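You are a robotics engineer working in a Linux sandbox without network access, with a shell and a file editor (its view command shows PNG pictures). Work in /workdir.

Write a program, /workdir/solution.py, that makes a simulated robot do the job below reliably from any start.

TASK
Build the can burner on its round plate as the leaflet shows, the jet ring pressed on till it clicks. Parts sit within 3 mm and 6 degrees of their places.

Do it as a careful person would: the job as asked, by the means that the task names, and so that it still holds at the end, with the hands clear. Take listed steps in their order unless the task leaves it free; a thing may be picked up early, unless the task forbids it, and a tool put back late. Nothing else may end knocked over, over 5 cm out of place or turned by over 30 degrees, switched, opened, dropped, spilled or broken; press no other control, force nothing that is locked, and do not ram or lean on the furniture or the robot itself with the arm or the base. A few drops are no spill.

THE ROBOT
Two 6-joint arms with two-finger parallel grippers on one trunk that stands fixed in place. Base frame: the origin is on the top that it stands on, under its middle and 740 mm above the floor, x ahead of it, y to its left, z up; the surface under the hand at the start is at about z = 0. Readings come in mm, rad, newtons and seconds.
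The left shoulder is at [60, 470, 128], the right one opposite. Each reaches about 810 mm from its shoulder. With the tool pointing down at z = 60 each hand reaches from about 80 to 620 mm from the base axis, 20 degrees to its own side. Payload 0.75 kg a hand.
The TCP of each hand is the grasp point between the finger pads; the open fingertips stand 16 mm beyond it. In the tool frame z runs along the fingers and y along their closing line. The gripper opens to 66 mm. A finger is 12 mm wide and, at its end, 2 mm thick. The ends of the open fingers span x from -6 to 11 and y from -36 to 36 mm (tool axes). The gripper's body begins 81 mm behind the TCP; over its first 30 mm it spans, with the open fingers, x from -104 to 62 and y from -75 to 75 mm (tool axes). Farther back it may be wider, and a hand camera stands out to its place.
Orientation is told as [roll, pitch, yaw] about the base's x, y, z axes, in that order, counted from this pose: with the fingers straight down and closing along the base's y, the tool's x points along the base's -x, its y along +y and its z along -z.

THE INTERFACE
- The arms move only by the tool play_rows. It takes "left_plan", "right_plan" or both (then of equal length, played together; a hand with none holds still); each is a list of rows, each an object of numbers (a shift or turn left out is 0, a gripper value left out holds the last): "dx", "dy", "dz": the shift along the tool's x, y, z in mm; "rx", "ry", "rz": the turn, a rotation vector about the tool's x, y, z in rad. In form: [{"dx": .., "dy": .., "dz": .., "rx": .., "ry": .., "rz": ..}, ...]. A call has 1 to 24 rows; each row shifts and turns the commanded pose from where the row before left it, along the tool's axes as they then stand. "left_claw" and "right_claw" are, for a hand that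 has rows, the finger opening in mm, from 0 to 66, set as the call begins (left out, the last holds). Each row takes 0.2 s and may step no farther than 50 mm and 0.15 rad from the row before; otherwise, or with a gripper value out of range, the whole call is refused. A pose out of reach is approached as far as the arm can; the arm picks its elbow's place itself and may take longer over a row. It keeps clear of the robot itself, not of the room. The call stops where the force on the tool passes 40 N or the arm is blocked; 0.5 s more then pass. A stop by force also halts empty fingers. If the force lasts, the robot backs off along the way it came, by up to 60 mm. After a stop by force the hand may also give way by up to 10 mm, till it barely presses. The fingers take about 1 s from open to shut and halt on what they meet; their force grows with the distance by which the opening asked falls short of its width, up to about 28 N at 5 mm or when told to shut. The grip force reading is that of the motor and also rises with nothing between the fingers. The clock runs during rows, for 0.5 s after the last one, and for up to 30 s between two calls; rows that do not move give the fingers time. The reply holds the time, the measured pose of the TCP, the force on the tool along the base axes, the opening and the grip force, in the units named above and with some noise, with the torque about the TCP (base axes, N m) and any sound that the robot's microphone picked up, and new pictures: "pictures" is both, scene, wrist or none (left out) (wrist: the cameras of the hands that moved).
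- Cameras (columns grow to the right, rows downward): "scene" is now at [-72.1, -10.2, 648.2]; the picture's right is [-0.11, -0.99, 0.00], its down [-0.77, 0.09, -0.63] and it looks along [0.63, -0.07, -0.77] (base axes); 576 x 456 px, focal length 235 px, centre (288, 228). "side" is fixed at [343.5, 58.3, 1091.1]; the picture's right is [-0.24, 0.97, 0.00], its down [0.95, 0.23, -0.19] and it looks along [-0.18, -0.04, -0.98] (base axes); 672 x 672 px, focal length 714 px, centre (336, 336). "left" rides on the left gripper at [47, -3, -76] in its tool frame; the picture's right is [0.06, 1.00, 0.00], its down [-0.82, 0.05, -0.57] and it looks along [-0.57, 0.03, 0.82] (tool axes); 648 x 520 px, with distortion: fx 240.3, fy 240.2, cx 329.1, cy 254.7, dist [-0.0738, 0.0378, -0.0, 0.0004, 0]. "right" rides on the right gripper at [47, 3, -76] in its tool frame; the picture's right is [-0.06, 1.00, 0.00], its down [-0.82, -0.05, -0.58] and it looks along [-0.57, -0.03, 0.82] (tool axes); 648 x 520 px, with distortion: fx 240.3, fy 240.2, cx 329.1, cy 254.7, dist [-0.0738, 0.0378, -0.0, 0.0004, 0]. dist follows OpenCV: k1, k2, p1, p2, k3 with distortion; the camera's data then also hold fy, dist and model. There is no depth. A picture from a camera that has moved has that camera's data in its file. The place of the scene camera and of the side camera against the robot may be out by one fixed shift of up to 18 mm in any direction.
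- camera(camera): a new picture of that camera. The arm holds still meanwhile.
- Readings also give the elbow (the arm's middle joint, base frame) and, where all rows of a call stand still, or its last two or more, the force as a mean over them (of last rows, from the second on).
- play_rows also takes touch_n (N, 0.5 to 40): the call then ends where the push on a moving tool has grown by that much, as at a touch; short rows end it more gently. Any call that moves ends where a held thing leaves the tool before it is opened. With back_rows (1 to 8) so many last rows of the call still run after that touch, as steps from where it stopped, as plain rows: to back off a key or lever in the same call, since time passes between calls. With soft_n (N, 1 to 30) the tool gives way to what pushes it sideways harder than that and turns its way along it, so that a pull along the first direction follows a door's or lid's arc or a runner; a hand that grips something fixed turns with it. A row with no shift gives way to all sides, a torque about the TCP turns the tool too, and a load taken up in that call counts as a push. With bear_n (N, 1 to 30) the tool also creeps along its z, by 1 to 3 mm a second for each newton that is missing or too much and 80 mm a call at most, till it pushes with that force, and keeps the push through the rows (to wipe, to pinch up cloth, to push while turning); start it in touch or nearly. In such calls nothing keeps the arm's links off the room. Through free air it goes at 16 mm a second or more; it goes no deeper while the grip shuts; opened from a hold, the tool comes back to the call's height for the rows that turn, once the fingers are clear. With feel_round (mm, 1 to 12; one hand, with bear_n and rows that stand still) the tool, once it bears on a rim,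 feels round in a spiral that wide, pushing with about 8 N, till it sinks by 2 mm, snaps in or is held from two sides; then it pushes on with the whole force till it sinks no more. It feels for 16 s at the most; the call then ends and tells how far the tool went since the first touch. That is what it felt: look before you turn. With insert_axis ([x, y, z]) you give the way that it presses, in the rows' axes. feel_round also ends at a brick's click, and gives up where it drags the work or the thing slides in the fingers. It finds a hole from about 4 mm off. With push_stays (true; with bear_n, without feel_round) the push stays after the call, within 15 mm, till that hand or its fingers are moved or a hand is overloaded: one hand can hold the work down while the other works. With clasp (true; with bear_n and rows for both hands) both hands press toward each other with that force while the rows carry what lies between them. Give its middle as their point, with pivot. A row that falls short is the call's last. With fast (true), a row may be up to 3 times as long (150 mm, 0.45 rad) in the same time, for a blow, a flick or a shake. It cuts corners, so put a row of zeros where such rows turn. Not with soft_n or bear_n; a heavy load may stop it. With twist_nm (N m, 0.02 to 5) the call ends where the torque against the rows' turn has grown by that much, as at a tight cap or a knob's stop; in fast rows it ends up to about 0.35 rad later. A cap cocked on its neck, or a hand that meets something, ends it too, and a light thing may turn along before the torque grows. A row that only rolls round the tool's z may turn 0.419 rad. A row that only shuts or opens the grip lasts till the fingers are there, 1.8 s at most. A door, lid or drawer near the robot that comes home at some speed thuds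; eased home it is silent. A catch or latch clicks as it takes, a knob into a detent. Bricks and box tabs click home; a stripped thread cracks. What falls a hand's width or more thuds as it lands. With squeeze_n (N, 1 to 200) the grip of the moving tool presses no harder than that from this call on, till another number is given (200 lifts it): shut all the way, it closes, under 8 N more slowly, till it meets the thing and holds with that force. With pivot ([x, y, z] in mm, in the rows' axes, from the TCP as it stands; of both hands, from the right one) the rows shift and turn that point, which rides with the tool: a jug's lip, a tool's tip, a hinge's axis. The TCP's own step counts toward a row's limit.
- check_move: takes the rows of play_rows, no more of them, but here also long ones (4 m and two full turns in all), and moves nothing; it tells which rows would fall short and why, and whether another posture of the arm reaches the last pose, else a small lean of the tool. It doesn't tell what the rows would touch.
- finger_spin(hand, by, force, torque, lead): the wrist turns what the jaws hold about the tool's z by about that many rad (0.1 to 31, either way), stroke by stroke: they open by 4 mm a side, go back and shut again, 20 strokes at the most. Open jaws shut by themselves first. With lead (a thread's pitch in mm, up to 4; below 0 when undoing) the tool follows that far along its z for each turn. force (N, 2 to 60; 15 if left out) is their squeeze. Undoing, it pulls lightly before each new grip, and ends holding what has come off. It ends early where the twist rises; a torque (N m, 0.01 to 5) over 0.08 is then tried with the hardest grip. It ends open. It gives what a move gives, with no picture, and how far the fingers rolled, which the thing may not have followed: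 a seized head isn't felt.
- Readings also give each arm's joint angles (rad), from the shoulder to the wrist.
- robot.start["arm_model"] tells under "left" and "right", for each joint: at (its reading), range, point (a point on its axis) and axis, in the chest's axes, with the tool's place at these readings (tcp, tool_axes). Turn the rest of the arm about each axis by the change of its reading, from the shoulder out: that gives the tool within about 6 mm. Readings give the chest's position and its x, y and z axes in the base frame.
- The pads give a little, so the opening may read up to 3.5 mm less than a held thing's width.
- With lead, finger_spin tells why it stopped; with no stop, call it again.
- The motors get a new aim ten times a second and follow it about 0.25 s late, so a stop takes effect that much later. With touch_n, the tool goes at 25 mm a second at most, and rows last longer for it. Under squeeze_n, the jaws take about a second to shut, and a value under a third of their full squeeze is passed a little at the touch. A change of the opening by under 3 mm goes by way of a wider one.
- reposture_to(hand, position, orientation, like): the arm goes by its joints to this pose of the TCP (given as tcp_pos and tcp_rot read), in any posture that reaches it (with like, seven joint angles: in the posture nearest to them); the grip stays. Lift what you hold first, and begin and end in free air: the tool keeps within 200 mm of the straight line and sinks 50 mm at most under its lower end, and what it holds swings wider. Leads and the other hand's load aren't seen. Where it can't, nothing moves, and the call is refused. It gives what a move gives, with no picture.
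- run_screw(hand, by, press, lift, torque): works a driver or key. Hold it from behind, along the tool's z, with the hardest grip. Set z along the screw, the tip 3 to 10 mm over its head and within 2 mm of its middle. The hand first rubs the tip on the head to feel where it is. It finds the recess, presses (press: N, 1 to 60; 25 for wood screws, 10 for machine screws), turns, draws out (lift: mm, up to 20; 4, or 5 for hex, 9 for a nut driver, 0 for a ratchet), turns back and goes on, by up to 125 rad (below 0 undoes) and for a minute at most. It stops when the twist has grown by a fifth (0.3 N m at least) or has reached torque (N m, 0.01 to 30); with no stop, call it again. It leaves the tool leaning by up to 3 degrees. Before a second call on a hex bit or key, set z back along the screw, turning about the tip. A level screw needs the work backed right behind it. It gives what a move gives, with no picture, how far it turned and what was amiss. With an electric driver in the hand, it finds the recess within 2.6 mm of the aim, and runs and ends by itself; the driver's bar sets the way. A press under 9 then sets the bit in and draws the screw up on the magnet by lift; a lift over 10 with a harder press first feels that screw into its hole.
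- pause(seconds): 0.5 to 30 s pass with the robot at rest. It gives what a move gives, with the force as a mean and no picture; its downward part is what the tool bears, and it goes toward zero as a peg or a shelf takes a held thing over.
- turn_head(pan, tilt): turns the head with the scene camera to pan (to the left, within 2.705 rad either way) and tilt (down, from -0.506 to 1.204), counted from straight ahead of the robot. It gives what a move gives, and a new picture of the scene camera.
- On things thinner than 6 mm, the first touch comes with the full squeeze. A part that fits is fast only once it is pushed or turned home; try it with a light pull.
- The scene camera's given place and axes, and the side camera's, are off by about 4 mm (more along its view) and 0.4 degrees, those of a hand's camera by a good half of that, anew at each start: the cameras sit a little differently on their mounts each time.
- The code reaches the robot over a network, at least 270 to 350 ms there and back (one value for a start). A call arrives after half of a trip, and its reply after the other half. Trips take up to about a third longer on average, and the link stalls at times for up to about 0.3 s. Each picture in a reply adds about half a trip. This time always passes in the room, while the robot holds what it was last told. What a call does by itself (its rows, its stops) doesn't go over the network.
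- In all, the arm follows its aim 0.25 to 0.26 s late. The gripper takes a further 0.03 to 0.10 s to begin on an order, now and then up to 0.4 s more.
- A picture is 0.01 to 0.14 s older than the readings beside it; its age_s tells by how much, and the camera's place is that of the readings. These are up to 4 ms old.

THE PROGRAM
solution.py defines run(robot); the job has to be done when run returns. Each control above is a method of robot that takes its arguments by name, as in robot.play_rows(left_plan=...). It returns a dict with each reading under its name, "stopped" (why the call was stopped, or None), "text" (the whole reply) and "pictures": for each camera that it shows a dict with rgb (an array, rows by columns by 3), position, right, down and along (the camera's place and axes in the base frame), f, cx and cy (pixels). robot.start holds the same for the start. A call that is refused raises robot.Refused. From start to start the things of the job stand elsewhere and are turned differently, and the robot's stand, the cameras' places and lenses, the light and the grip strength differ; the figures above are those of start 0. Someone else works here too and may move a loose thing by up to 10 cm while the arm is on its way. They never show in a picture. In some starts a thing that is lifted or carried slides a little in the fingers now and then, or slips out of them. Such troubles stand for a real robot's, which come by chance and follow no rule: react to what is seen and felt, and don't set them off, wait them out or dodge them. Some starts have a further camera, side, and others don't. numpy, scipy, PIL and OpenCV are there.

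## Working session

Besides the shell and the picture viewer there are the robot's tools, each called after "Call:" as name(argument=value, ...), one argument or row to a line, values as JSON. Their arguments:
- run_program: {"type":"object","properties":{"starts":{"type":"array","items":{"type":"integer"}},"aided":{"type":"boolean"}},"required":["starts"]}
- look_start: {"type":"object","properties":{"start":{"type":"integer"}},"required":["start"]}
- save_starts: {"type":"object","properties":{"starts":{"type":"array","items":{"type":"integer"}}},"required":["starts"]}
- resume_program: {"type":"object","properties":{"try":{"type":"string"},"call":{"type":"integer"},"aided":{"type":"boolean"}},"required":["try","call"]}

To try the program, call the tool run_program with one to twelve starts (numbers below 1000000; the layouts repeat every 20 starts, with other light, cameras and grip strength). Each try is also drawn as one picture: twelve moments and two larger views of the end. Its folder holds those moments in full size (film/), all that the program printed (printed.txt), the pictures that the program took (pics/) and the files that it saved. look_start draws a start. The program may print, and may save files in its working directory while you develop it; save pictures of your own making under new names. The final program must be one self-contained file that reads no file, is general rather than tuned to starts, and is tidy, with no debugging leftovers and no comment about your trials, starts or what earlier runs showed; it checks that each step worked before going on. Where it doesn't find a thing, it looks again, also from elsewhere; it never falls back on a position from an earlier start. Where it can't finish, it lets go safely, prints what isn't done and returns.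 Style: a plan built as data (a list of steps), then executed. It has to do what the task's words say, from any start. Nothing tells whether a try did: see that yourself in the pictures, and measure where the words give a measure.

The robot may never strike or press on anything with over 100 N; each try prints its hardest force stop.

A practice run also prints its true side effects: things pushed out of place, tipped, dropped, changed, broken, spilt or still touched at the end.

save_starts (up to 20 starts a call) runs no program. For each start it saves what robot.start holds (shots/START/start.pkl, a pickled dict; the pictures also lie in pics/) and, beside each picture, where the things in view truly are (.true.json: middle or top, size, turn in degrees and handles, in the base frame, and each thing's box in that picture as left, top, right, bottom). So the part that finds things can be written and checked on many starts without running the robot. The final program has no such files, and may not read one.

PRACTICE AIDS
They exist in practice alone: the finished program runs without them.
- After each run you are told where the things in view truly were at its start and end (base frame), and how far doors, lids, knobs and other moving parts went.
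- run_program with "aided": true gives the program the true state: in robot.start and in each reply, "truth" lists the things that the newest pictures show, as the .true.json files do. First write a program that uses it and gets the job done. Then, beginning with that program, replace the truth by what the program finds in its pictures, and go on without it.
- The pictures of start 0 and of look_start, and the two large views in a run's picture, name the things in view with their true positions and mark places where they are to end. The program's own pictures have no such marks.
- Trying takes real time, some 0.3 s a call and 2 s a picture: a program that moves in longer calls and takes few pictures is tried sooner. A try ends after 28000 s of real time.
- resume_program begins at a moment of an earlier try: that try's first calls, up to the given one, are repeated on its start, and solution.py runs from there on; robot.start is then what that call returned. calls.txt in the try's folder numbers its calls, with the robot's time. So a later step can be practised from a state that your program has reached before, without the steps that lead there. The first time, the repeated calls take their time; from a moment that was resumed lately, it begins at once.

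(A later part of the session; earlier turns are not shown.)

```bash
cd /workdir && cat src/c_vision.py src/d_arm.py
```

```text
# ---------------------------------------------------------------- vision

DIRECTIONS = 8
WIDE, NARROW = (7, 4, 2.5, 1.5), (3.5, 2, 1.5)
LOOSE = (15, 15, 6, 0.2, 0.2, 0.1)
COLOURS = {  # logarithms of red / green, blue / green and brightness, and their spreads
    "black": ((0.08, -0.07, -2.0), (0.2, 0.27, 0.7)),
    "blue": ((-0.05, 0.25, -1.2), (0.22, 0.35, 0.8)),
    "brass": ((0.35, -1.0, -0.35), (0.19, 0.32, 0.7)),
    "copper": ((0.58, -0.52, -0.9), (0.18, 0.26, 0.9)),
    "red": ((0.75, -0.12, -1.2), (0.32, 0.25, 0.9)),
    "silver": ((0.04, -0.02, -0.25), (0.11, 0.14, 0.6)),
    "slate": ((0.0, 0.04, -0.8), (0.11, 0.14, 0.5)),
    "steel": ((0.12, -0.14, -0.65), (0.15, 0.17, 0.4)),
}


class View:
    """One picture with its camera's pose, and with what stands in its way."""

    def __init__(self, picture):
        self.rgb = np.asarray(picture["rgb"])
        self.image = cv2.GaussianBlur(self.rgb.astype(np.float32), (0, 0), 0.7)
        self.focal = np.array([picture["f"], picture.get("fy", picture["f"])])
        self.middle = np.array([picture["cx"], picture["cy"]])
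        self.lens = picture.get("dist", (0, 0, 0, 0, 0))
        axes = np.array([picture[key] for key in ("right", "down", "along")]).T
        self.pose = twist([*picture["position"], *Rotation.from_matrix(axes).as_rotvec()])
        self.clear = np.zeros(self.rgb.shape[:2], np.uint8)
        self.clear[4:-4, 4:-4] = 1
        self.blockers = []
        self.grain = 0.6 + 2 * np.median(norm(np.diff(self.image[::4], axis=1), axis=2))
        self.maps = {}
        self.light = np.percentile(self.image[::4, ::4, 1], 85)

    def project(self, points):
        local = apply(inv(self.pose), points)
        x, y = np.clip(local[:, :2] / np.maximum(local[:, 2:], 1), -4, 4).T
        k1, k2, p1, p2, _ = self.lens
        r2 = x * x + y * y
        gain = 1 + k1 * r2 + k2 * r2 * r2 + 2 * p1 * y + 2 * p2 * x
        return np.c_[x * gain + p2 * r2, y * gain + p1 * r2] * self.focal + self.middle

    def cells(self, points):
        """The rows and the columns of these points, kept within the picture."""
        pixels = np.clip(self.project(points.reshape(-1, 3)) + 0.5, 0, np.array(self.clear.shape[::-1]) - 1)
        return tuple(pixels.astype(int).T[::-1].reshape(2, *points.shape[:-1]))

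    def eye(self, pose):
        return (inv(pose) @ self.pose)[:3, 3]

    def shows(self, shape, pose, points):
        """Which of these points of a shape the picture should show."""
        placed = apply(pose, points)
        shown = self.clear[self.cells(placed)] > 0
        for other, where in [(shape, pose), *self.blockers]:
            shown[shown] = ~other.hides(apply(inv(where), placed[shown]), self.eye(where))
        return shown

    def shown_edges(self, shape, pose):
        edges = shape.edges(self.eye(pose))
        return edges[self.shows(shape, pose, edges[:, :3])]

    def trace(self, edges, pose):
        """The pixels of these edges, and their normals in the picture."""
        pixels = self.project(apply(pose, edges[:, :3]))
        along = unit(self.project(apply(pose, edges[:, :3] + 0.1 * edges[:, 3:])) - pixels)
        return pixels, along[:, ::-1] * (-1, 1)

    def crossings(self, pixels, normals, reach):
        """The edges that cross each normal: how far off they lie, and how plain they are (0..1)."""
        steps = np.arange(-reach - 1, reach + 1.01, 0.5)
        grid = pixels[:, None] + steps[:, None] * normals[:, None]
        aside = (normals[:, ::-1] * (1, -1))[:, None]
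        lanes = [cv2.remap(self.image, (grid + k * aside).astype(np.float32), None, cv2.INTER_CUBIC,
                           borderMode=cv2.BORDER_REPLICATE) for k in (-1, 0, 1)]
        profile = sum(lanes) / 3
        slope = norm(profile[:, 2:] - profile[:, :-2], axis=2)
        skew = norm(lanes[2] - lanes[0], axis=2)[:, 2:-2] / 2
        before, here, after = slope[:, :-2], slope[:, 1:-1], slope[:, 2:]
        peak = (here > before) & (here >= after)
        offsets = steps[2:-2] + peak * (before - after) / np.minimum(before - 2 * here + after, -1e-6) / 4
        return offsets, peak * self.plainness(here, skew)

    def likeness(self, colour, values):
        red, green, blue = np.moveaxis(np.log(values + 6.0), -1, 0)
        tones = np.stack([red - green, blue - green, green - np.log(self.light + 6)], axis=-1)
        middle, spread = COLOURS[colour]
        return np.exp(-np.square((tones - middle) / spread).sum(-1) / 2)

    def colour_match(self, shape, pose):
        """How well the picture has a shape's colours where it should (0..1)."""
        shown = [(colour, points[self.shows(shape, pose, points)]) for colour, points in shape.paint]
        return np.concatenate([self.likeness(colour, self.image[self.cells(apply(pose, points))])
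                               for colour, points in shown] + [[0]]).mean()

    def plainness(self, slope, skew):
        return slope ** 2 / (slope ** 2 + (2.5 * skew) ** 2 + self.grain * slope + self.grain ** 2)

    def edge_maps(self, slack):
        """For each direction, how plainly an edge runs within slack pixels of each pixel."""
        if slack not in self.maps:
            dx, dy = (cv2.Scharr(self.image, -1, k, 1 - k, scale=1 / 32) for k in (1, 0))
            xx, xy, yy = (dx * dx).sum(2), (dx * dy).sum(2), (dy * dy).sum(2)
            angles = np.arange(DIRECTIONS, dtype=np.float32) * np.float32(np.pi / DIRECTIONS)
            slopes = [np.sqrt(np.abs(xx * cos * cos + 2 * xy * cos * sin + yy * sin * sin))
                      for cos, sin in zip(np.cos(angles), np.sin(angles))]
            kernel = np.ones((2 * slack - 1,) * 2, np.uint8)
            self.maps[slack] = np.array([
                cv2.dilate(cv2.GaussianBlur(self.plainness(slope, slopes[k - DIRECTIONS // 2]),
                                            (0, 0), 0.8), kernel) for k, slope in enumerate(slopes)])
        return self.maps[slack]


@dataclass
class Sighting:
    """A fitted pose; quality is the share of the expected edges that the pictures confirm."""
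    pose: np.ndarray
    quality: float = 0.0
    points: int = 0
    information: np.ndarray = None

    @property
    def evidence(self):
        return (self.quality - 0.2) * self.points


def fit(shape, views, guess, spread, reaches=WIDE, start=None):
    """Moves a shape till its edges lie on those in the views; spread is the doubt about guess."""
    pose = guess if start is None else start
    prior = np.diag(1 / np.square(spread))
    for reach in reaches:
        if reach in (reaches[0], reaches[-2]):
            shown = [(view, view.shown_edges(shape, pose)) for view in views]
        found = []
        for view, edges in shown:
            if len(edges) > 10:
                pixels, normals = view.trace(edges, pose)
                slopes = [((view.project(apply(pose @ twist(1e-4 * way), edges[:, :3])) - pixels)
                           * normals).sum(1) * 1e4 for way in np.eye(6)]
                found.append((np.transpose(slopes), *view.crossings(pixels, normals, reach)))
        if not found:
            return Sighting(guess)
        slopes, offsets, plainness = map(np.vstack, zip(*found))
        rows = np.arange(len(slopes))
        away, step = untwist(inv(guess) @ pose), np.zeros(6)
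        for width in reach * np.array([1, 0.8, 0.6, 0.5, 0.5]):
            trust = plainness / (1 + ((offsets - (slopes @ step)[:, None]) / width) ** 2) ** 2
            best = trust.argmax(1)
            weighted = slopes.T * trust[rows, best] / (1 + width) ** 2
            information = weighted @ slopes
            step = np.linalg.solve(information + prior, weighted @ offsets[rows, best] - prior @ away)
        pose = pose @ twist(step)
    hits = plainness * np.exp(-(offsets - (slopes @ step)[:, None]) ** 2)
    return Sighting(pose, hits.max(1).mean(), len(rows), information)


def lattice(reach, spacing):
    """Shifts in even steps, out to a reach along each axis."""
    steps = [np.arange(-(far // spacing), far // spacing + 1) * spacing for far in reach]
    return np.stack(np.meshgrid(*steps, indexing="ij"), axis=-1).reshape(-1, 3)


def slide(shape, view, pose, shifts, slack=2):
    """Tries a shape at each of the shifts, and returns the one that suits the picture best."""
    edges = view.shown_edges(shape, pose)
    if len(edges) < 30:
        return Sighting(pose)
    edges = edges[::len(edges) // 110 + 1]
    normals = view.trace(edges, pose)[1]
    directions = np.round(np.arctan2(normals[:, 1], normals[:, 0]) * DIRECTIONS / np.pi).astype(int)
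    cells = view.cells(apply(pose, edges[:, :3]) + shifts[:, None])
    scores = view.edge_maps(slack)[(directions % DIRECTIONS, *cells)].mean(1)
    return Sighting(shift(*shifts[scores.argmax()]) @ pose, scores.max(), len(edges))


def best_of(sightings):
    return max(sightings, key=lambda sighting: sighting.evidence)


def search(shape, view, guesses, shifts, spread, keep=4):
    """The best fit of a shape at any of the shifts from any of the guessed poses."""
    slid = sorted((slide(shape, view, guess, shifts) for guess in guesses), key=lambda s: -s.quality)
    return best_of(fit(shape, [view], found.pose, spread) for found in slid[:keep])


def refine(shape, view, pose):
    """Fits a shape that lies near this pose, trying it tipped a little each way."""
    for reach in (11, 4):
        guesses = [pose @ shift(*shape.centre) @ turn(*np.multiply(way, 0.6 * reach / shape.bound))
                   @ shift(*-shape.centre) for way in ((0, 0), (1, 0), (-1, 0), (0, 1), (0, -1))]
        seen = search(shape, view, guesses, lattice((reach, reach, reach / 2), reach / 7), LOOSE)
        pose = seen.pose
    return seen


def polish(shape, views, guess, spread, hops, start=None):
    """Fits a shape, then again from poses a hop away, for as long as that gives a better fit."""
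    best = fit(shape, views, guess, spread, start=start)
    for _ in range(3):
        other = best_of(fit(shape, views, guess, spread, NARROW, best.pose @ twist(sign * np.array(hop)))
                        for hop, sign in product(hops, (-1, 1)))
        if other.evidence < best.evidence + 4:
            break
        best = other
    return best
# ---------------------------------------------------------------- arms

UPPER_ARM, FOREARM, HAND, LONGEST, CRANK = 305.85, 300.0, 199.7, 599.0, 0.19595
GIVE = np.array([5, 5, 3, 20, 20, 20]) * 1e-6  # rad per N mm of torque
LOWEST = np.array([-2.9, -1.7, 0.52, -2.6, 0.2, -2.9])
HIGHEST = np.array([2.9, 1.17, 2.9, 2.6, 2.12, 2.9])
CAMERA_MOUNTS = {"left": twist((46.925, -2.872, -77.054, -0.4905, -0.4616, 1.4596)),
                 "right": twist((46.937, 2.928, -75.855, -0.4689, -0.4983, 1.5743))}
FINGER_OUTLINE = np.array([(-26, 5, -58), (-17.5, 3, -30), (-2, -0.7, 16.5), (9.5, -0.7, 16.5),
                           (9.5, 2.5, 16.5), (19, 22, -30), (22, 60, -38), (-26, 60, -70)])
FULLY_OPEN = 66.0
FREE, TOUCHING = (0.4, 0.6, 0, 0, 0.7, 0), (0.3, 0, 0, 0, 0.4, 0)


class Arm:
    """One arm. Its poses are true ones: the motors' readings plus the calibrated offsets."""

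    def __init__(self, robot, side):
        self.robot, self.side = robot, side
        self.sign = 1 if side == "left" else -1
        self.shoulder = np.array([60.0, 470.0 * self.sign, 128.1])
        self.home = shift(310, 400 * self.sign, 220) @ pointing(-20 * DEG * self.sign, 0)
        self.mount = CAMERA_MOUNTS[side]
        self.offsets, self.trim = np.zeros(6), np.zeros(6)
        self.opening, self.clicks, self.halted = FULLY_OPEN, 0, False
        self.load = self.held = None
        self.read(robot.start)
        self.command = self.forward(self.motors)
        self.aim = self.anchor = self.angles
        self.focus, self.push = np.zeros(3), 0.0

    @property
    def angles(self):
        return self.motors + self.offsets

    @property
    def tool(self):
        return self.forward(self.angles)

    @property
    def lost_load(self):
        return self.load is not None and self.opening < self.load.least_width

    def forward(self, angles):
        swing, lift, elbow, roll, bend, spin = angles
        return (twist((*self.shoulder, 0, 0, swing)) @ turn(y=lift + CRANK)
                @ twist((0, 0, UPPER_ARM, 0, elbow - CRANK, 0)) @ twist((0, 0, FOREARM, 0, 0, roll))
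                @ turn(y=bend) @ twist((0, 0, HAND, 0, 0, spin)))

    def inverse(self, pose):
        x, y, z = pose[:3, 3] - HAND * pose[:3, 2] - self.shoulder
        cosine = (x * x + y * y + z * z - UPPER_ARM ** 2 - FOREARM ** 2) / (2 * UPPER_ARM * FOREARM)
        fold = np.arccos(np.clip(cosine, -1, 1))
        lift = np.arctan2(np.hypot(x, y), z) - np.arctan2(np.sin(fold), UPPER_ARM / FOREARM + cosine)
        swing = np.arctan2(y, x)
        wrist = turn(y=-lift - fold) @ turn(z=-swing) @ pose
        return np.array([swing, lift - CRANK, fold + CRANK, np.arctan2(wrist[1, 2], wrist[0, 2]),
                         tilt_of(wrist), np.arctan2(wrist[2, 1], -wrist[2, 0])])

    def span(self, pose):
        """The wrist's level way from the shoulder, and the least and most length that it may have.

        The least keeps the elbow over the arm's own foot, clear of the wall on the left.
        """
        wrist = pose[:3, 3] - HAND * pose[:3, 2] - self.shoulder
        back = 30 / max(-unit(wrist[:2])[1], 0.55) if self.side == "left" else 150
        drop = np.sqrt(UPPER_ARM ** 2 - back ** 2) - wrist[2]
        least = np.sqrt(max(FOREARM ** 2 - drop ** 2, 0)) - back
        return wrist[:2], max(least, 120), np.sqrt(LONGEST ** 2 - wrist[2] ** 2)

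    def nearest(self, pose):
        """The joint angles for a pose, moved level into reach if need be."""
        way, least, most = self.span(pose)
        return self.inverse(shift(*unit(way) * np.clip(norm(way), least, most) - way) @ pose)

    def room(self, pose):
        """How far the tightest joint is from its end at this pose; below 0 it is out of reach."""
        angles = self.inverse(pose)
        way, least, _ = self.span(pose)
        return min((angles - LOWEST).min(), (HIGHEST - angles).min(), (norm(way) - least) / 60)

    def bearing(self, point):
        return np.arctan2(point[1] - self.shoulder[1], point[0] - self.shoulder[0])

    def read(self, reply):
        self.reply = reply
        self.clicks += "heard: snap" in reply.get("text", "")
        self.opening = reply.get(f"{self.side}_gripper_width", self.opening)
        picture = (reply.get("pictures") or {}).get(self.side)
        if picture is None:
            rotation = Rotation.from_euler("xyz", reply[f"{self.side}_tcp_rot"]).as_rotvec()
            self.motors = self.inverse(twist([*reply[f"{self.side}_tcp_pos"], *rotation]) @ turn(y=np.pi))
            return
        self.view = View(picture)
        self.motors = self.inverse(self.view.pose @ inv(CAMERA_MOUNTS[self.side]))
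        self.view.pose = self.tool @ self.mount
        self.view.clear[470:] = 0
        for sign in (-1, 1):
            outline = apply(self.tool, (FINGER_OUTLINE + (0, self.opening / 2, 0)) * (1, sign, 1))
            cv2.fillPoly(self.view.clear, [self.view.project(outline).astype(np.int32)], 0)

    def lead(self, angles, heading):
        """How far the motors' aim must lie beyond these angles, against weight and friction."""
        out = np.sin(angles[1] + CRANK)
        sag = np.array([0, -4 - 12 * out, -6, 0, -1, 0])
        play = np.array([1.2 + 1.2 * out, 5 + 10 * abs(out), 2, 1.5, 2, 1.5])
        return self.trim + (sag + heading * play) / 1000

    def levers(self):
        """How the focus moves with each joint, in mm per rad."""
        moved = [apply(self.forward(self.angles + 1e-4 * joint), self.focus) for joint in np.eye(6)]
        return (moved - apply(self.tool, self.focus)).T * 1e4

    def correction(self, angles):
        """The turns of base, shoulder and wrist that bring the focus to where these angles put it."""
        miss = apply(self.forward(angles), self.focus) - apply(self.tool, self.focus)
        return np.linalg.lstsq(self.levers() * (1, 1, 0, 0, 1, 0), miss, rcond=0.05)[0]

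    def follow(self, path, opening=None, look=False, learn=0, push=0.0, rest=2, **options):
        """Plays a list of joint angles, in the end pushing down with push newtons.

        A share (learn) of the miss at its end trims later moves.
        """
        rows = []
        for angles, force in zip(path, np.linspace(self.push, push, len(path) + 1)[1:]):
            self.anchor = np.clip(self.anchor, angles - 0.004, angles + 0.004)
            heading = (angles - self.anchor) / 0.004
            if abs(path[-1][0] - self.angles[0]) < 0.015:
                heading[0] = np.clip(self.correction(path[-1])[0] / 0.002, -1, 1)
            lead = self.lead(angles, heading) - force * GIVE * self.levers()[2]
            rows += self.rows_to(self.forward(angles - self.offsets + lead))
            self.aim, self.push = angles, force
        rows += [{}] * rest
        if opening is not None:
            options[f"{self.side}_claw"] = float(min(opening, FULLY_OPEN))
        while rows:
            options[f"{self.side}_plan"], rows = rows[:24], rows[24:]
            if look and not rows:
                options["pictures"] = "wrist"
            self.read(self.robot.play_rows(**options))
            if self.reply["stopped"] or "out of reach" in self.reply["text"]:
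                self.command, self.aim, self.push, self.halted = self.forward(self.motors), self.angles, 0, True
                raise Trouble(f"the {self.side} arm stopped: {self.reply['stopped'] or 'out of reach'}")
        if self.lost_load:
            raise Trouble(f"the {self.load.name} slipped out of the fingers")
        if len(path):
            self.trim[0] /= 2
            self.trim += np.clip(self.correction(self.aim), -0.02, 0.02) * learn

    def rows_to(self, command):
        """The rows that take the commanded pose to this one."""
        whole = untwist(inv(self.command) @ command)
        rows = []
        for remaining in range(int(max(norm(whole[:3]) / 48, norm(whole[3:]) / 0.145)) + 1, 0, -1):
            step = untwist(inv(self.command) @ command) / remaining
            rows.append(dict(zip(("dx", "dy", "dz", "rx", "ry", "rz"), step.tolist())))
            self.command = self.command @ twist(step)
        return rows

    def straight(self, start, end, pace):
        """Joint angles along the straight way between two poses, pace mm apart."""
        whole = untwist(inv(start) @ end)
        count = int(max(norm(whole[:3]), 200 * norm(whole[3:])) / pace) + 1
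        return [self.nearest(start @ twist(whole * (k + 1) / count)) for k in range(count)]

    def sweep(self, start, end):
        """Joint angles in even steps between two postures."""
        count = int((np.abs(end - start) / (0.06, 0.06, 0.1, 0.11, 0.11, 0.11)).max()) + 1
        return list(np.linspace(start, end, count + 1)[1:])

    def move(self, pose, pace=8.0, **options):
        self.follow(self.straight(self.forward(self.aim), pose, pace), **options)

    def set_fingers(self, opening, **options):
        self.follow([], opening, rest=6, **options)

    def look(self):
        self.read(self.robot.camera(camera=self.side))

    def reset(self):
        """Goes home by the joints, which also makes the commanded pose known."""
        orientation = Rotation.from_matrix((self.home @ turn(y=np.pi))[:3, :3]).as_euler("xyz")
        self.read(self.robot.reposture_to(hand=self.side, position=self.home[:3, 3].tolist(),
                                          orientation=orientation.tolist()))
        self.command, self.aim, self.trim = self.home, self.angles, np.zeros(6)
        self.halted = False
```

```bash
cd /workdir && cat src/e_parts.py src/f_bench.py src/g_find.py
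```

```text
# ---------------------------------------------------------------- the kit

@dataclass(eq=False)
class Part:
    name: str
    shape: Shape
    seat: np.ndarray        # its place in the plate's frame
    entry: float            # the height over that place at which it meets its guide
    width: float            # its width where it is gripped
    tips: float             # the height of the fingertips over its underside
    offsets: tuple = (0,)   # how far from its middle it may be gripped
    slack: float = 1.0      # the height over its place at which it may be let go
    reversible: bool = False

    def grips(self, leans):
        """The ways to hold it at these leans (degrees): a cost, and its pose in the tool's frame."""
        for degrees, offset in product(leans, self.offsets):
            lean = degrees * DEG
            height = self.tips + 5 * (np.cos(lean) + abs(np.sin(lean)))
            tool = shift(0, -offset, height) @ pointing(90 * DEG, lean) @ shift(-2.5, 0, -11)
            yield abs(degrees - 15) / 15 + offset / 15, inv(tool)

    def same_as(self, pose):
        """This pose, and the one turned end for end if the part may go in either way."""
        return [pose] + [pose @ shift(z=self.shape.size[2]) @ turn(x=np.pi)] * self.reversible

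    @property
    def least_width(self):
        return max(self.width - 6, 0.5)

    @property
    def opening(self):
        return min(FULLY_OPEN, self.width + 20)


PLATE = Plate()
BOARD_SIZE = (300, 760, 9)
BOARD = Shape([line(*ends, 15) for ends in sides([(-150, -380, 9), (150, -380, 9), (150, 380, 9), (-150, 380, 9)])])
CUP = Part("blue fuel cup", Round(
    [(0, 0), (25, 0), (27, 1.9), (27, 9.6), (25.6, 9.6), (25.6, 16), (25, 18), (24.5, 18),
     (24.3, 2.5), (0, 2.5)], (2, 3, 6, 8),
    [("blue", 27, 6), ("silver", 8, 2.5), ("silver", 17, 2.5), ("silver", 24, 12)]),
    shift(z=8), entry=4, width=51, tips=10)
WICK = Part("black felt wick", Round(
    [(18.3, 0), (22.8, 1.7), (22.8, 25), (19.6, 26), (18.3, 23)], (0, 1, 2, 3),
    [("black", 22.8, 7), ("black", 22.8, 18), ("black", 21, 26), ("black", 17.9, 18)]),
    shift(z=11), entry=15, width=45, tips=14.5, slack=2.5, reversible=True)
WALL = Part("copper inner wall", Round(
    [(16.1, 0), (17.3, 1), (17.3, 34), (15.8, 34)], (0, 1, 2, 3),
    [("copper", 17.4, 8), ("copper", 17.4, 24), ("copper", 16.7, 33.5), ("copper", 15.7, 28)]),
    shift(z=11), entry=26, width=35, tips=23.5, slack=4.5, reversible=True)
RING = Part("red jet ring", Round(
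    [(26, 0), (27.5, 0), (27.5, 22), (20.1, 30.1), (15.45, 30.1), (15.45, 28), (26, 21)], (1, 2, 3, 4),
    [("red", 27.5, 7), ("red", 27.5, 15), ("silver", 24, 26), ("silver", 18, 30.2)]),
    shift(z=18.3), entry=19, width=55, tips=9, slack=4.5)
PLUG = Part("brass filler plug", Round(
    [(0, 0), (13, 0), (15, 3), (15, 7.3), (18.5, 7.3), (18.5, 9.4), (7.05, 9.4), (7.05, 19.7),
     (0, 19.7)], (1, 4, 5, 6, 7),
    [("brass", 15.5, 9.5), ("brass", 11, 9.5), ("brass", 4, 19.8)]),
    shift(z=41.5), entry=7.5, width=14, tips=10.5)
STEEL = Part("steel pot support", Support("steel", notch_up=True),
             shift(z=9), entry=13, width=2, tips=62, offsets=(0, 14, 28))
BRASS = Part("brass pot support", Support("brass", notch_up=False),
             shift(z=9) @ turn(z=90 * DEG), entry=20, width=2, tips=62, offsets=(17, 27, 37))
KIT = (CUP, WICK, WALL, RING, PLUG, STEEL, BRASS)
GUIDES = {WICK: CUP, WALL: WICK, RING: CUP, PLUG: RING}
# ---------------------------------------------------------------- the bench

LINE_OF_SIGHT = np.array([-0.24, 0, 0.97])
CALIBRATION_VIEWS = [(210, 0, 12), (165, 45, 25), (165, -45, 5), (150, 0, 32), (150, -20, 18)]


def whitened(sighting, view):
    """A function from the pose expected in the camera's frame to its miss in standard deviations."""
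    doubt = inv(sighting.information + 1e-4 * np.eye(6)) + np.diag(np.square([0.25] * 3 + [0.002] * 3))
    scale, back = inv(np.linalg.cholesky(doubt)), inv(sighting.pose) @ view.pose
    return lambda expected: scale @ untwist(back @ expected)


def find_plate(view, near):
    """Fits the plate in a hand's picture, from a rough pose."""
    guesses = [levelled(near) @ twist((0, 0, z, 0, 0, yaw * DEG)) for z, yaw in product((-12, 0, 12), (-8, 0, 8))]
    rough = best_of(slide(PLATE, view, guess, lattice((60, 60, 0), 4), slack=4) for guess in guesses).pose
    guesses = [rough @ twist((0, 0, z, 0, 0, yaw * DEG)) for z, yaw in product((-8, 0, 8), range(-12, 13, 4))]
    spread = (15, 15, 15, 0.06, 0.06, 0.1)
    rough = search(PLATE, view, guesses, lattice((10, 10, 0), 1.6), spread).pose
    return polish(PLATE, [view], levelled(rough), spread, np.diag(spread)[3:] * 0.7, rough)


class Bench:
    """What is known of the things on the table, and how to move and look among them."""

    def __init__(self, robot):
        self.robot = robot
        self.arms = [Arm(robot, "left"), Arm(robot, "right")]
        self.plate = shift(300)
        self.board = Block(self.plate, BOARD_SIZE)
        self.fixtures = [Block(shift(), (0, 0, 400), 55)]
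        self.fixtures += [Block(shift(*arm.shoulder[:2]), (0, 0, 60), 100) for arm in self.arms]
        self.racks = {}
        self.loose = {}
        self.built = {}

    def floors(self):
        return [Block(shift(z=-100), (3000, 3000, 100)), self.board, Block(self.plate, (0, 0, 8), 64)]

    def things(self, without=None):
        """The shapes and poses of the parts that lie about, are built in or are held."""
        places = {**self.loose, **{part: self.plate @ pose for part, pose in self.built.items()},
                  **{arm.load: arm.tool @ arm.held for arm in self.arms if arm.load}}
        return [(part.shape, pose) for part, pose in places.items() if part is not without]

    def obstacles(self, without=None):
        slots = [Block(self.plate @ turn(z=k * 90 * DEG) @ shift(46), (26, 9, PLATE.TOP)) for k in range(4)]
        racks = [Block(pose, (16, 125, 14)) for pose in self.racks.values()]
        return self.fixtures + slots + racks + [shape.block(pose) for shape, pose in self.things(without)]

    def surroundings(self, arm):
        """All that a hand keeps clear of, with room for the other hand to go down."""
        other = self.other(arm).tool
        return self.floors() + self.obstacles(arm.load) + hand_blocks(other) + hand_blocks(shift(z=-40) @ other)

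    @staticmethod
    def clearance(poses, spheres, blocks):
        points = np.vstack([apply(pose, spheres[:, :3]) for pose in poses])
        radii = np.tile(spheres[:, 3], len(poses))
        return min((block.distance(points) - radii).min() for block in blocks)

    def travel(self, arm, goal, **options):
        """Takes a hand, and the part that it holds, to a pose by the lowest way that is clear."""
        spheres = np.vstack([hand_spheres(arm.opening), hand_spheres(options.get("opening", arm.opening))])
        if arm.load:
            outline = apply(arm.held, arm.load.shape.hull)
            spheres = np.vstack([spheres, np.c_[outline, np.zeros(len(outline))]])
        blocks = self.surroundings(arm)
        start, ways = arm.forward(arm.aim), []
        for rise in (0, 15, 30, 50, 75, 100, 130, 170, 220):
            height = min(start[2, 3], goal[2, 3]) + rise
            ends = [arm.nearest(shift(z=max(0, height - pose[2, 3])) @ pose) for pose in (start, goal)]
            steps = np.linspace(*ends, 3 * len(arm.sweep(*ends)))
            ways.append((self.clearance([arm.forward(angles) for angles in steps], spheres, blocks), ends))
            if ways[-1][0] > 16:
                break
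        first, last = max(ways, key=lambda way: way[0])[1]
        arm.follow(arm.straight(start, arm.forward(first), 15) + [first] + arm.sweep(first, last) + [last]
                   + arm.straight(arm.forward(last), goal, 15), **options)

    def park(self, arm):
        if norm(arm.tool[:3, 3] - arm.home[:3, 3]) > 40:
            self.travel(arm, arm.home)

    def other(self, arm):
        return self.arms[arm is self.arms[0]]

    def viewpoint(self, arm, point, distance, yaw=0, lean=15):
        """The free pose nearest to this distance, yaw and lean (degrees) from which a hand sees the point."""
        spheres, blocks = hand_spheres(FULLY_OPEN), self.surroundings(arm)
        changes = product((0, 25, 50, 90), range(-75, 76, 15), range(-63, 36, 7))
        for farther, more_yaw, more_lean in sorted(changes, key=lambda change: norm(np.divide(change, (5, 3, 1)))):
            sight = arm.mount[:3, 3] + (distance + farther) * LINE_OF_SIGHT
            pose = (shift(*point) @ pointing(arm.bearing(point) + (yaw + more_yaw) * DEG,
                                             (lean + more_lean) * DEG) @ shift(*-sight))
            if arm.room(pose) > 0.05 and self.clearance([pose], spheres, blocks) > 20:
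                return pose
        raise Trouble(f"the {arm.side} hand has no view of {np.round(point)}")

    def look_at(self, arm, *wish):
        self.travel(arm, self.viewpoint(arm, *wish), opening=FULLY_OPEN, look=True)

    def calibrate(self):
        """Finds each arm's joint offsets and camera mount from its fingers and from the plate."""
        fingers, plates, rough = [], [], self.plate

        def misses(values):
            self.plate = rough @ twist((*values[:2] * 25, 0, 0, 0, values[2] * 0.05))
            for arm, own in zip(self.arms, values[3:].reshape(2, 12)):
                arm.offsets = own[:6] * (0.02, 0.02, 0.02, 0.05, 0.05, 0.05)
                arm.mount = CAMERA_MOUNTS[arm.side] @ twist(own[6:] * np.repeat((1.8, 0.005), 3))
            return np.concatenate(
                [values] + [miss(inv(arm.mount)) for arm, miss in fingers]
                + [miss(inv(arm.forward(motors + arm.offsets) @ arm.mount) @ self.plate)
                   for arm, motors, miss in plates])

        values = np.zeros(27)
        for arm in self.arms:
            for wish in CALIBRATION_VIEWS:
                self.look_at(arm, self.plate[:3, 3], *wish)
                seen = find_plate(arm.view, self.plate)
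                if seen.quality > 0.4:
                    plates.append((arm, arm.motors, whitened(seen, arm.view)))
                own = fit(finger_edges(arm.opening), [arm.view], arm.tool,
                          (2, 2, 2, 0.005, 0.005, 0.005), (14, 9, *WIDE))
                if own.quality > 0.5:
                    fingers.append((arm, whitened(own, arm.view)))
                values = least_squares(misses, values, loss="soft_l1", f_scale=3, max_nfev=10).x
                misses(values)
            if sum(entry[0] is arm for entry in plates) < 3:
                raise Trouble(f"the {arm.side} hand's camera does not see the plate")
            self.park(arm)
# ---------------------------------------------------------------- finding things

GROUND = np.stack(np.meshgrid(np.arange(0, 600, 2.5), np.arange(-540, 560, 2.5), 0), axis=-1)[:, :, 0]
LEVEL = (10, 10, 0.1, 0.001, 0.001, 0.05)
MAYBE, LIKELY, SURE = 0.24, 0.35, 0.45
SWEEP = [(x, y, 20) for y, x in product((70, 280, -70, -280), (150, 290, 430))]


def spots(shape, view, blocks):
    """Places clear of the blocks that have a shape's colours and edges all ways round, best first."""
    height = np.vstack([points for _, points in shape.paint])[:, 2].mean() + 6
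    ground = GROUND + (0, 0, height)
    pixels = view.project(ground.reshape(-1, 3)).reshape(*ground.shape[:2], 2)
    plan = cv2.remap(view.image, pixels.astype(np.float32), None, cv2.INTER_LINEAR)
    free = np.all([block.distance(GROUND.reshape(-1, 3)) > 4 for block in blocks], axis=0)
    free = free.reshape(ground.shape[:2]) * view.clear[view.cells(ground)]

    def around(values):
        return cv2.GaussianBlur(values * free, (0, 0), (shape.radius or 40) / 3.3)

    dx, dy = (cv2.Scharr(np.log(plan + 20), -1, k, 1 - k, scale=1 / 32) for k in (1, 0))
    xx, xy, yy = (dx * dx).sum(2), (dx * dy).sum(2), (dy * dy).sum(2)
    xx, xy, yy = (around(term / (xx + yy + 0.01)) for term in (xx, xy, yy))
    score = (xx + yy - np.hypot(xx - yy, 2 * xy)) * around(
        np.max([view.likeness(colour, plan) for colour in dict(shape.paint)], axis=0))
    peaks = (score == cv2.dilate(score, np.ones((21, 21)))) & (score > 0.001)
    return GROUND[peaks][np.argsort(-score[peaks])] + (0, 0, 6)


def rating(shape, view, seen):
    """How well both the edges and the colours of a picture bear out a sighting."""
    return seen.quality * np.sqrt(0.1 + view.colour_match(shape, seen.pose))


def detect(shape, view, blocks, any_way=False):
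    """Where a shape may be: pairs of a rating and a pose, best first."""
    reach = 20 if shape.radius else 44
    found = []
    for spot in spots(shape, view, blocks)[:10 if any_way else 16]:
        guesses = [shift(*spot) @ shape.resting(way) for way in (shape.ways if any_way else [turn()])]
        seen = search(shape, view, guesses, lattice((reach, reach, 0), 2), LOOSE, keep=6)
        if any_way and seen.quality > 0.3:
            seen = best_of([seen, refine(shape, view, seen.pose)])
        if seen.points > 70 and not shape.edge_on(view.eye(seen.pose)):
            found.append((rating(shape, view, seen), seen.pose))
    return sorted(found, key=lambda pair: -pair[0])


class Finder(Bench):
    """Finds the plate and the loose parts."""

    def overview(self, pan=0.0):
        for arm in self.arms:
            self.park(arm)
        return View(self.robot.turn_head(pan=pan, tilt=1.0)["pictures"]["scene"])

    def survey(self):
        """Finds the plate, the board under it and the parts in the head's picture."""
        for pan in (0.0, 0.3, -0.3):
            view = self.overview(pan)
            found = detect(PLATE, view, self.fixtures + [Block(shift(700), (440, 3000, 10))], any_way=True)
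            if found and found[0][0] > LIKELY:
                break
        else:
            raise Trouble("the plate is not in sight")
        level = shift(*found[0][1][:2, 3], BOARD_SIZE[2]) @ turn(z=yaw_of(found[0][1]))
        self.plate = fit(PLATE, [view], level, LEVEL).pose
        board = search(BOARD, view, [shift(*self.plate[:2, 3])], lattice((120, 120, 0), 4), LEVEL).pose
        self.board = Block(board, BOARD_SIZE)
        leaflet = Block(board @ shift(165) @ turn(y=27 * DEG) @ shift(100), (200, 600, 300))
        self.fixtures.append(leaflet)
        self.take_stock(view)

    def take_stock(self, view):
        """Notes the loose parts that a picture shows."""
        view.blockers = [(part.shape, self.plate @ pose) for part, pose in self.built.items()]
        blocks = self.fixtures + [Block(self.plate, (0, 0, 8), 68)]
        found = [(score, pose, part) for part in KIT if part not in self.built
                 for score, pose in detect(part.shape, view, blocks)]
        taken = {}
        for score, pose, part in sorted(found, key=lambda entry: -entry[0]):
            free = all(norm(pose[:2, 3] - other[:2, 3]) > 28 for other in taken.values())
            if free and part not in taken and score > (SURE if part in self.loose else LIKELY):
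                taken[part] = pose
        self.loose.update(taken)

    def locate(self, part):
        """Finds a loose part close up: where it was, else where the head sees it, else anywhere."""
        shape, visited = part.shape, []
        blocks = self.fixtures + [Block(self.plate, (0, 0, 8), 24)] * bool(self.built)

        def leads(found):
            return [apply(pose, shape.centre) for score, pose in found[:2] if score > MAYBE]

        def places():
            if part in self.loose:
                yield apply(self.loose.pop(part), shape.centre)
            yield from leads(detect(shape, self.overview(), blocks, any_way=True))
            yield from np.array(SWEEP)

        for place in places():
            for _ in range(3):
                if any(norm(place - other) < 25 for other in visited):
                    break
                visited.append(place)
                arm = self.arms[int(place[1] < 0)]
                self.park(self.other(arm))
                self.look_at(arm, place, 200, -0.5 * arm.bearing(place) / DEG, 40)
                self.take_stock(arm.view)
                found = detect(shape, arm.view, blocks, any_way=True)
                if not leads(found):
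                    break
                if found[0][0] > LIKELY and norm(leads(found)[0] - place) < 70:
                    self.loose[part] = found[0][1]
                    return
                place = leads(found)[0]
        raise Trouble(f"the {part.name} is not to be found")

    def count_parts(self):
        """Makes sure that the whole kit is there, and notes the racks that the supports stand in."""
        for part in KIT:
            if part not in self.loose:
                self.locate(part)
        self.racks = {part: levelled(self.loose[part]) for part in (STEEL, BRASS)}

    def examine(self, arm, part):
        """Measures a loose part in the hand's newest picture."""
        arm.view.blockers = self.things(part)
        if not part.shape.edge_on(arm.view.eye(self.loose[part])):
            seen = refine(part.shape, arm.view, self.loose[part])
            if seen.quality < 0.36:
                raise Trouble(f"the {part.name} is not where it was")
            self.loose[part] = seen.pose

    def follow_plate(self, view):
        """The plate's pose as this view has it."""
        seen = fit(PLATE, [view], levelled(self.plate), (3, 3, 1.5, 0.004, 0.004, 0.03))
        if seen.quality < 0.42:
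            seen = best_of([seen, find_plate(view, self.plate)])
        if seen.quality < 0.3:
            found = detect(PLATE, view, self.fixtures, any_way=True)
            seen = best_of([seen] + [find_plate(view, pose) for _, pose in found[:2]])
        if seen.quality < 0.3:
            raise Trouble("the plate is not where it was")
        return seen.pose
```

```bash
cd /workdir && cat src/h_hand.py src/i_job.py
```

```text
# ---------------------------------------------------------------- handling

STEP = 7.0
IN_HAND = (0.7, 2, 2, 0.04, 0.02, 0.02)
FINGERTIPS = np.array([3, 0, 16.0])


class Handler(Finder):
    """Picks parts up and puts them down."""

    def stance(self, arm, part, pose, held, opening, rise):
        """The cheapest turn of a part at this pose for a hand that holds it so: (cost, pose)."""
        spheres, floors, obstacles = hand_spheres(opening), self.floors(), self.obstacles(part)
        beside = [block for block in obstacles
                  if not block.radius or norm(block.pose[:2, 3] - pose[:2, 3]) > 10]
        best = (np.inf, None)
        for spin in part.shape.spins:
            tool = pose @ turn(z=spin) @ inv(held)
            room = min(arm.room(tool), arm.room(shift(z=rise) @ tool))
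            if room < 0.02:
                continue
            roll, spun = arm.inverse(tool)[[3, 5]]
            cost = max(0, 0.25 - room) * 10 + 0.5 * roll ** 2 + 0.2 * spun ** 2 + 3 * abs(tool[2, 1])
            if cost < best[0] and self.clearance([tool], spheres, floors) > 1.5:
                gap = self.clearance([tool, shift(z=15) @ tool, shift(z=rise) @ tool], spheres, beside)
                cost += 15 / gap if gap > 2 else np.inf
                if cost < best[0]:
                    best = (cost, pose @ turn(z=spin))
        return best

    def choose_grip(self, part, goal, leans):
        """The arm and the grip that best take a part from where it lies to the goal, or None."""
        least, choice = np.inf, None
        grips = sorted(part.grips(leans), key=lambda grip: grip[0])
        for (cost, held), arm, pose in product(grips, self.arms, part.same_as(self.loose[part])):
            if cost < least:
                cost += self.stance(arm, part, pose, held, part.opening, 30)[0]
            if cost < least:
                cost += self.stance(arm, part, goal, held, part.width + 12, part.entry + 17)[0]
            if cost < least:
                least, choice, self.loose[part] = cost, (arm, held), pose
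        return choice

    def pick(self, part, arm, held):
        """Grips a loose part, correcting by sight on the way down, and lifts it."""
        self.park(self.other(arm))
        arm.focus = FINGERTIPS
        top = part.shape.size[2] - part.tips
        stations = [(100, top + 55)] * isinstance(part.shape, Support) + [(0, top + 35)]
        stations += [(0, STEP * count) for count in np.arange(np.ceil(top / STEP + 1), -1, -1)]
        for aside, height in stations:
            pose = self.stance(arm, part, self.loose[part], held, part.opening, 30)[1]
            if pose is None:
                raise Trouble(f"the {arm.side} hand cannot get at the {part.name}")
            self.loose[part] = pose
            grasp = pose @ inv(held)
            way = unit(np.array([0, 0, 1]) - grasp[2, 1] * grasp[:3, 1])
            station = shift(*way * height) @ grasp @ shift(y=aside)
            if height >= top + 35:
                self.travel(arm, station, opening=part.opening, look=True)
            else:
                arm.move(station, 3.6, look=True, learn=FREE)
            self.examine(arm, part)
        arm.held = inv(arm.tool) @ self.loose[part]
        arm.held[1, 3] = 0
        arm.set_fingers(0, look=True)
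        if not part.least_width < arm.opening < part.width + 5:
            arm.set_fingers(part.opening)
            raise Trouble(f"the fingers missed the {part.name}")
        arm.load = part
        self.follow_load(arm, [arm.view])
        arm.move(shift(z=30) @ arm.tool, 5, look=True)
        self.follow_load(arm, [arm.view])

    def follow_load(self, arm, views):
        """Measures anew how a part sits in the fingers, where it may have slid or turned."""
        shape, pose = arm.load.shape, arm.tool @ arm.held
        for view in views:
            if not shape.edge_on(view.eye(pose)):
                view.blockers = [(PLATE, self.plate), *self.things(arm.load)]
                turned = [arm.tool @ shift(z=10) @ turn(y=angle) @ shift(z=-10) @ arm.held
                          for angle in np.arange(-3, 4) * 0.09]
                slides = lattice((6, 0, 12), 1.2) @ arm.tool[:3, :3].T
                kept, slid = fit(shape, [view], pose, IN_HAND), search(shape, view, turned, slides, IN_HAND)
                arm.held = inv(arm.tool) @ (slid if slid.evidence > kept.evidence + 10 else kept).pose
                return

    def free_spots(self, part):
        """The poses at which a part can be stood down, nearest first."""
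        if part in self.racks:
            return [self.racks[part]]
        points = apply(self.board.pose, lattice((110, 330, 0), 55) + (0, 0, BOARD_SIZE[2]))
        gaps = np.min([block.distance(points) for block in self.obstacles(part)], axis=0)
        points = sorted(points[gaps > 65], key=lambda point: norm(point - self.loose[part][:3, 3]))
        return [shift(*point) for point in points]

    def put_down(self, arm):
        """Stands the part in the hand on the nearest free spot that the grip allows."""
        part = arm.load
        goals = (self.stance(arm, part, spot, arm.held, part.width + 12, 30)[1] for spot in self.free_spots(part))
        goal = next((goal for goal in goals if goal is not None), None)
        if goal is None:
            goal = self.loose[part]
        arm.focus = arm.held[:3, 3]
        self.travel(arm, shift(z=5 * STEP) @ goal @ inv(arm.held), look=True)
        for count in (4, 3, 2, 1, 0):
            self.follow_load(arm, [arm.view])
            arm.move(shift(z=count * STEP) @ goal @ inv(arm.held), 3.6, look=count > 0, learn=FREE if count else 0)
        self.let_go(arm)

    def let_go(self, arm):
        part = arm.load
        if arm.push:
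            arm.move(arm.tool)
        self.loose[part], arm.load = arm.tool @ arm.held, None
        arm.set_fingers(part.width + 11)
        arm.move(shift(z=32) @ arm.tool, 6)

    def recover(self):
        """Lifts the hands from what they were doing, and puts down what they hold."""
        for arm in sorted(self.arms, key=lambda arm: arm.load is not None):
            if arm.lost_load:
                self.loose[arm.load], arm.load = shift(*(arm.tool @ arm.held)[:2, 3], BOARD_SIZE[2]), None
            if arm.tool[2, 3] < 130:
                arm.move(shift(z=40) @ arm.tool, 6)
            if arm.load:
                self.park(self.other(arm))
                self.put_down(arm)
            if arm.halted:
                self.park(arm)
                arm.reset()
# ---------------------------------------------------------------- the job

TRIES = 6
SEATED = (2, 2, 2, 0.05, 0.05, 0.03)
GENTLE_LEANS = (-18, -8, 0, 8, 15, 22, 30)
ANY_LEANS = (-55, -45, -30, *GENTLE_LEANS, 40, 52, 65)


class Builder(Handler):
    """The steps of the job."""

    def seat_of(self, part, height):
        """Where a part belongs, in the plate's frame, while it is this high over its place.

        It starts centred on the part that takes it. The steel support leans in its slots,
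        and the brass one leans with it till their notches have met.
        """
        lead = np.zeros(6)
        if part is BRASS:
            lead[4] = 0.85 * self.built[STEEL][0, 2]
        elif part in GUIDES:
            lead[:2] = self.built[GUIDES[part]][:2, 3]
        return shift(z=height) @ twist(lead * np.clip(height / 8, 0, 1)) @ part.seat

    def sight(self, part, views):
        """Fits a part at its place."""
        for view in views:
            view.blockers = [(PLATE, self.plate), *self.things(part)]
        seat = self.plate @ part.seat
        views = [view for view in views if not part.shape.edge_on(view.eye(seat))]
        return best_of(fit(part.shape, views, seat, SEATED, start=seat @ turn(y=lean))
                       for lean in (-0.06, 0, 0.06))

    def measure(self, arm, watcher):
        """Measures the plate and the held part in the same pictures."""
        views = [arm.view]
        arm.view.blockers = self.things()
        self.plate = self.follow_plate(arm.view)
        if watcher:
            watcher.look()
            watcher.view.blockers = self.things()
            watcher.view.pose = self.plate @ inv(self.follow_plate(watcher.view)) @ watcher.view.pose
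            views.append(watcher.view)
        self.follow_load(arm, views)
        if arm.load is BRASS:
            self.built[STEEL] = inv(self.plate) @ self.sight(STEEL, views).pose

    def insert(self, arm):
        """Carries a part to its place and lowers it in, correcting by sight at each step.

        A hand sees a support that it holds edge-on, so the other hand watches then.
        """
        part = arm.load
        gate = part.entry + 2.5
        goal = self.stance(arm, part, self.plate @ part.seat, arm.held, part.width + 12, gate + 2 * STEP)[1]
        if goal is None:
            raise Trouble(f"the {part.name} is held so that it cannot reach its place")
        spin = inv(self.plate @ part.seat) @ goal

        def hand_at(height):
            return self.plate @ self.seat_of(part, height) @ spin @ inv(arm.held)

        aim = gate + 3 * STEP
        self.travel(arm, hand_at(aim), look=True)
        watcher = self.other(arm) if isinstance(part.shape, Support) else None
        if watcher:
            middle = apply(self.plate, np.array([0, 0, 40]))
            self.look_at(watcher, middle, 235, -45 * watcher.sign - watcher.bearing(middle) / DEG, 40)
        for _ in range(30):
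            self.measure(arm, watcher)
            arm.focus = arm.held[:3, 3]
            miss = (inv(self.plate) @ arm.tool @ arm.held - self.seat_of(part, aim))[:3, 3]
            height, aside, last = aim + miss[2], norm(miss[:2]), aim
            if height < part.slack + (1.5 if arm.push else 0):
                return self.let_go(arm)
            behind = aim < part.entry and miss[2] > 3.5 or aim == part.slack - 2
            if behind and arm.push or aim == gate and aside > 1.2 or aim > gate > height:
                aim = gate + 2 * STEP
            elif not behind:
                aim = max(aim - STEP, part.slack - 2)
            learn = 0 if aim >= last else FREE if aim > part.entry else TOUCHING
            arm.move(hand_at(aim), 3.9, look=True, learn=learn, push=4 * (behind and aim == last))
        raise Trouble(f"the {part.name} does not go in")

    def check(self, part):
        """Looks for a part at its place. Notes it as built in if it sits right; False if it is not there."""
        seat = self.plate @ part.seat
        arm = self.nearest_arm()
        middle = apply(seat, part.shape.centre)
        self.look_at(arm, middle, 165, -45 * arm.sign - arm.bearing(middle) / DEG,
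                     25 if isinstance(part.shape, Round) else 42)
        arm.view.blockers = self.things()
        self.plate = self.follow_plate(arm.view)
        seen = self.sight(part, [arm.view])
        askew = best_of(refine(part.shape, arm.view, self.plate @ part.seat @ shift(z=share * part.entry))
                        for share in (0.3, 0.9))
        if askew.evidence > 1.25 * seen.evidence + 5 and askew.quality > seen.quality:
            seen = askew
        self.built.pop(part, None)
        self.loose[part] = seen.pose
        if rating(part.shape, arm.view, seen) < 0.28:
            return False
        off = inv(self.plate @ part.seat) @ seen.pose
        if norm(off[:2, 3]) < 2.7 and abs(off[2, 3]) < 2.7 and tilt_of(off) < 5.5 * DEG:
            self.built[part] = inv(self.plate) @ self.loose.pop(part)
        return True

    def nearest_arm(self):
        """The arm that is nearer to the plate; the other one makes way."""
        arm = min(self.arms, key=lambda arm: norm(arm.tool[:3, 3] - self.plate[:3, 3]))
        self.park(self.other(arm))
        return arm

    def stand_up(self, part):
        """Stands a part upright on a free spot, from where it can be gripped afresh."""
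        for spot in self.free_spots(part)[::3]:
            if grip := self.choose_grip(part, spot, ANY_LEANS):
                self.pick(part, *grip)
                self.put_down(grip[0])
                return
        raise Trouble(f"the {part.name} lies so that no hand can take it")

    def add(self, part):
        """Finds a part and builds it in, till it is seen to sit in its place."""
        for _ in range(4):
            at_place = part in self.loose and norm(self.loose[part][:2, 3] - self.plate[:2, 3]) < 40
            if not (at_place and self.check(part)):
                self.locate(part)
            if part in self.built:
                return
            if grip := self.choose_grip(part, self.plate @ part.seat, GENTLE_LEANS):
                self.pick(part, *grip)
                self.insert(grip[0])
            else:
                self.stand_up(part)
        raise Trouble(f"the {part.name} does not sit right")

    def press(self, part):
        """Presses a part down with both fingertips, a little harder each time, till it clicks."""
        if part not in self.built:
            self.add(part)
        if not any(arm.clicks for arm in self.arms):
            arm = self.nearest_arm()
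            arm.focus = FINGERTIPS
            hand = pointing(arm.bearing(self.plate[:3, 3]), 0) @ shift(*-FINGERTIPS)
            for count in (4, 3, 2, 1, 0):
                top = apply(self.plate @ self.built[part], np.array([0, 0, part.shape.size[2] + count * STEP]))
                if count == 4:
                    self.travel(arm, shift(*top) @ hand, opening=33, look=True)
                else:
                    arm.move(shift(*top) @ hand, 3.6, look=True, learn=FREE if count else 0)
                arm.view.blockers = self.things()
                self.plate = self.follow_plate(arm.view)
            for force in range(3, 22, 3):
                if not arm.clicks:
                    arm.follow([arm.aim] * 4, push=force)
            arm.follow([arm.aim] * 4)
            arm.move(shift(z=30) @ arm.tool, 5)
            self.check(part)
        if part not in self.built or not any(arm.clicks for arm in self.arms):
            raise Trouble(f"the {part.name} has not clicked into place")

    def make_room(self):
        for arm in self.arms:
            arm.reset()

    def clear_hands(self):
        self.recover()
        for arm in self.arms:
            self.park(arm)


PLAN = [
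    ("move the hands out of the view", Builder.make_room, ()),
    ("find the plate and the parts", Builder.survey, ()),
    ("calibrate the arms on the plate", Builder.calibrate, ()),
    ("make sure that all parts are there", Builder.count_parts, ()),
    ("set the fuel cup into the plate", Builder.add, (CUP,)),
    ("put the wick into the cup", Builder.add, (WICK,)),
    ("put the inner wall into the wick", Builder.add, (WALL,)),
    ("set the jet ring on the cup", Builder.add, (RING,)),
    ("press the jet ring on till it clicks", Builder.press, (RING,)),
    ("put the filler plug in", Builder.add, (PLUG,)),
    ("slot the steel pot support in", Builder.add, (STEEL,)),
    ("slot the brass pot support in across it", Builder.add, (BRASS,)),
    ("take the hands clear", Builder.clear_hands, ()),
]


def attempt(builder, action, arguments):
    """Carries out one step, again after each mishap. Tells whether it worked."""
    for count in range(TRIES):
        try:
            if count:
                builder.recover()
            action(builder, *arguments)
            return True
        except (Trouble, builder.robot.Refused) as trouble:
            print(f"Trouble: {trouble}.")
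    return False


def run(robot):
    builder = Builder(robot)
    for number, (_, action, arguments) in enumerate(PLAN):
        if not attempt(builder, action, arguments):
            attempt(builder, Builder.clear_hands, ())
            print(f"Not done: {'; '.join(step[0] for step in PLAN[number:])}.")
            return
    print("The can burner is built.")
```

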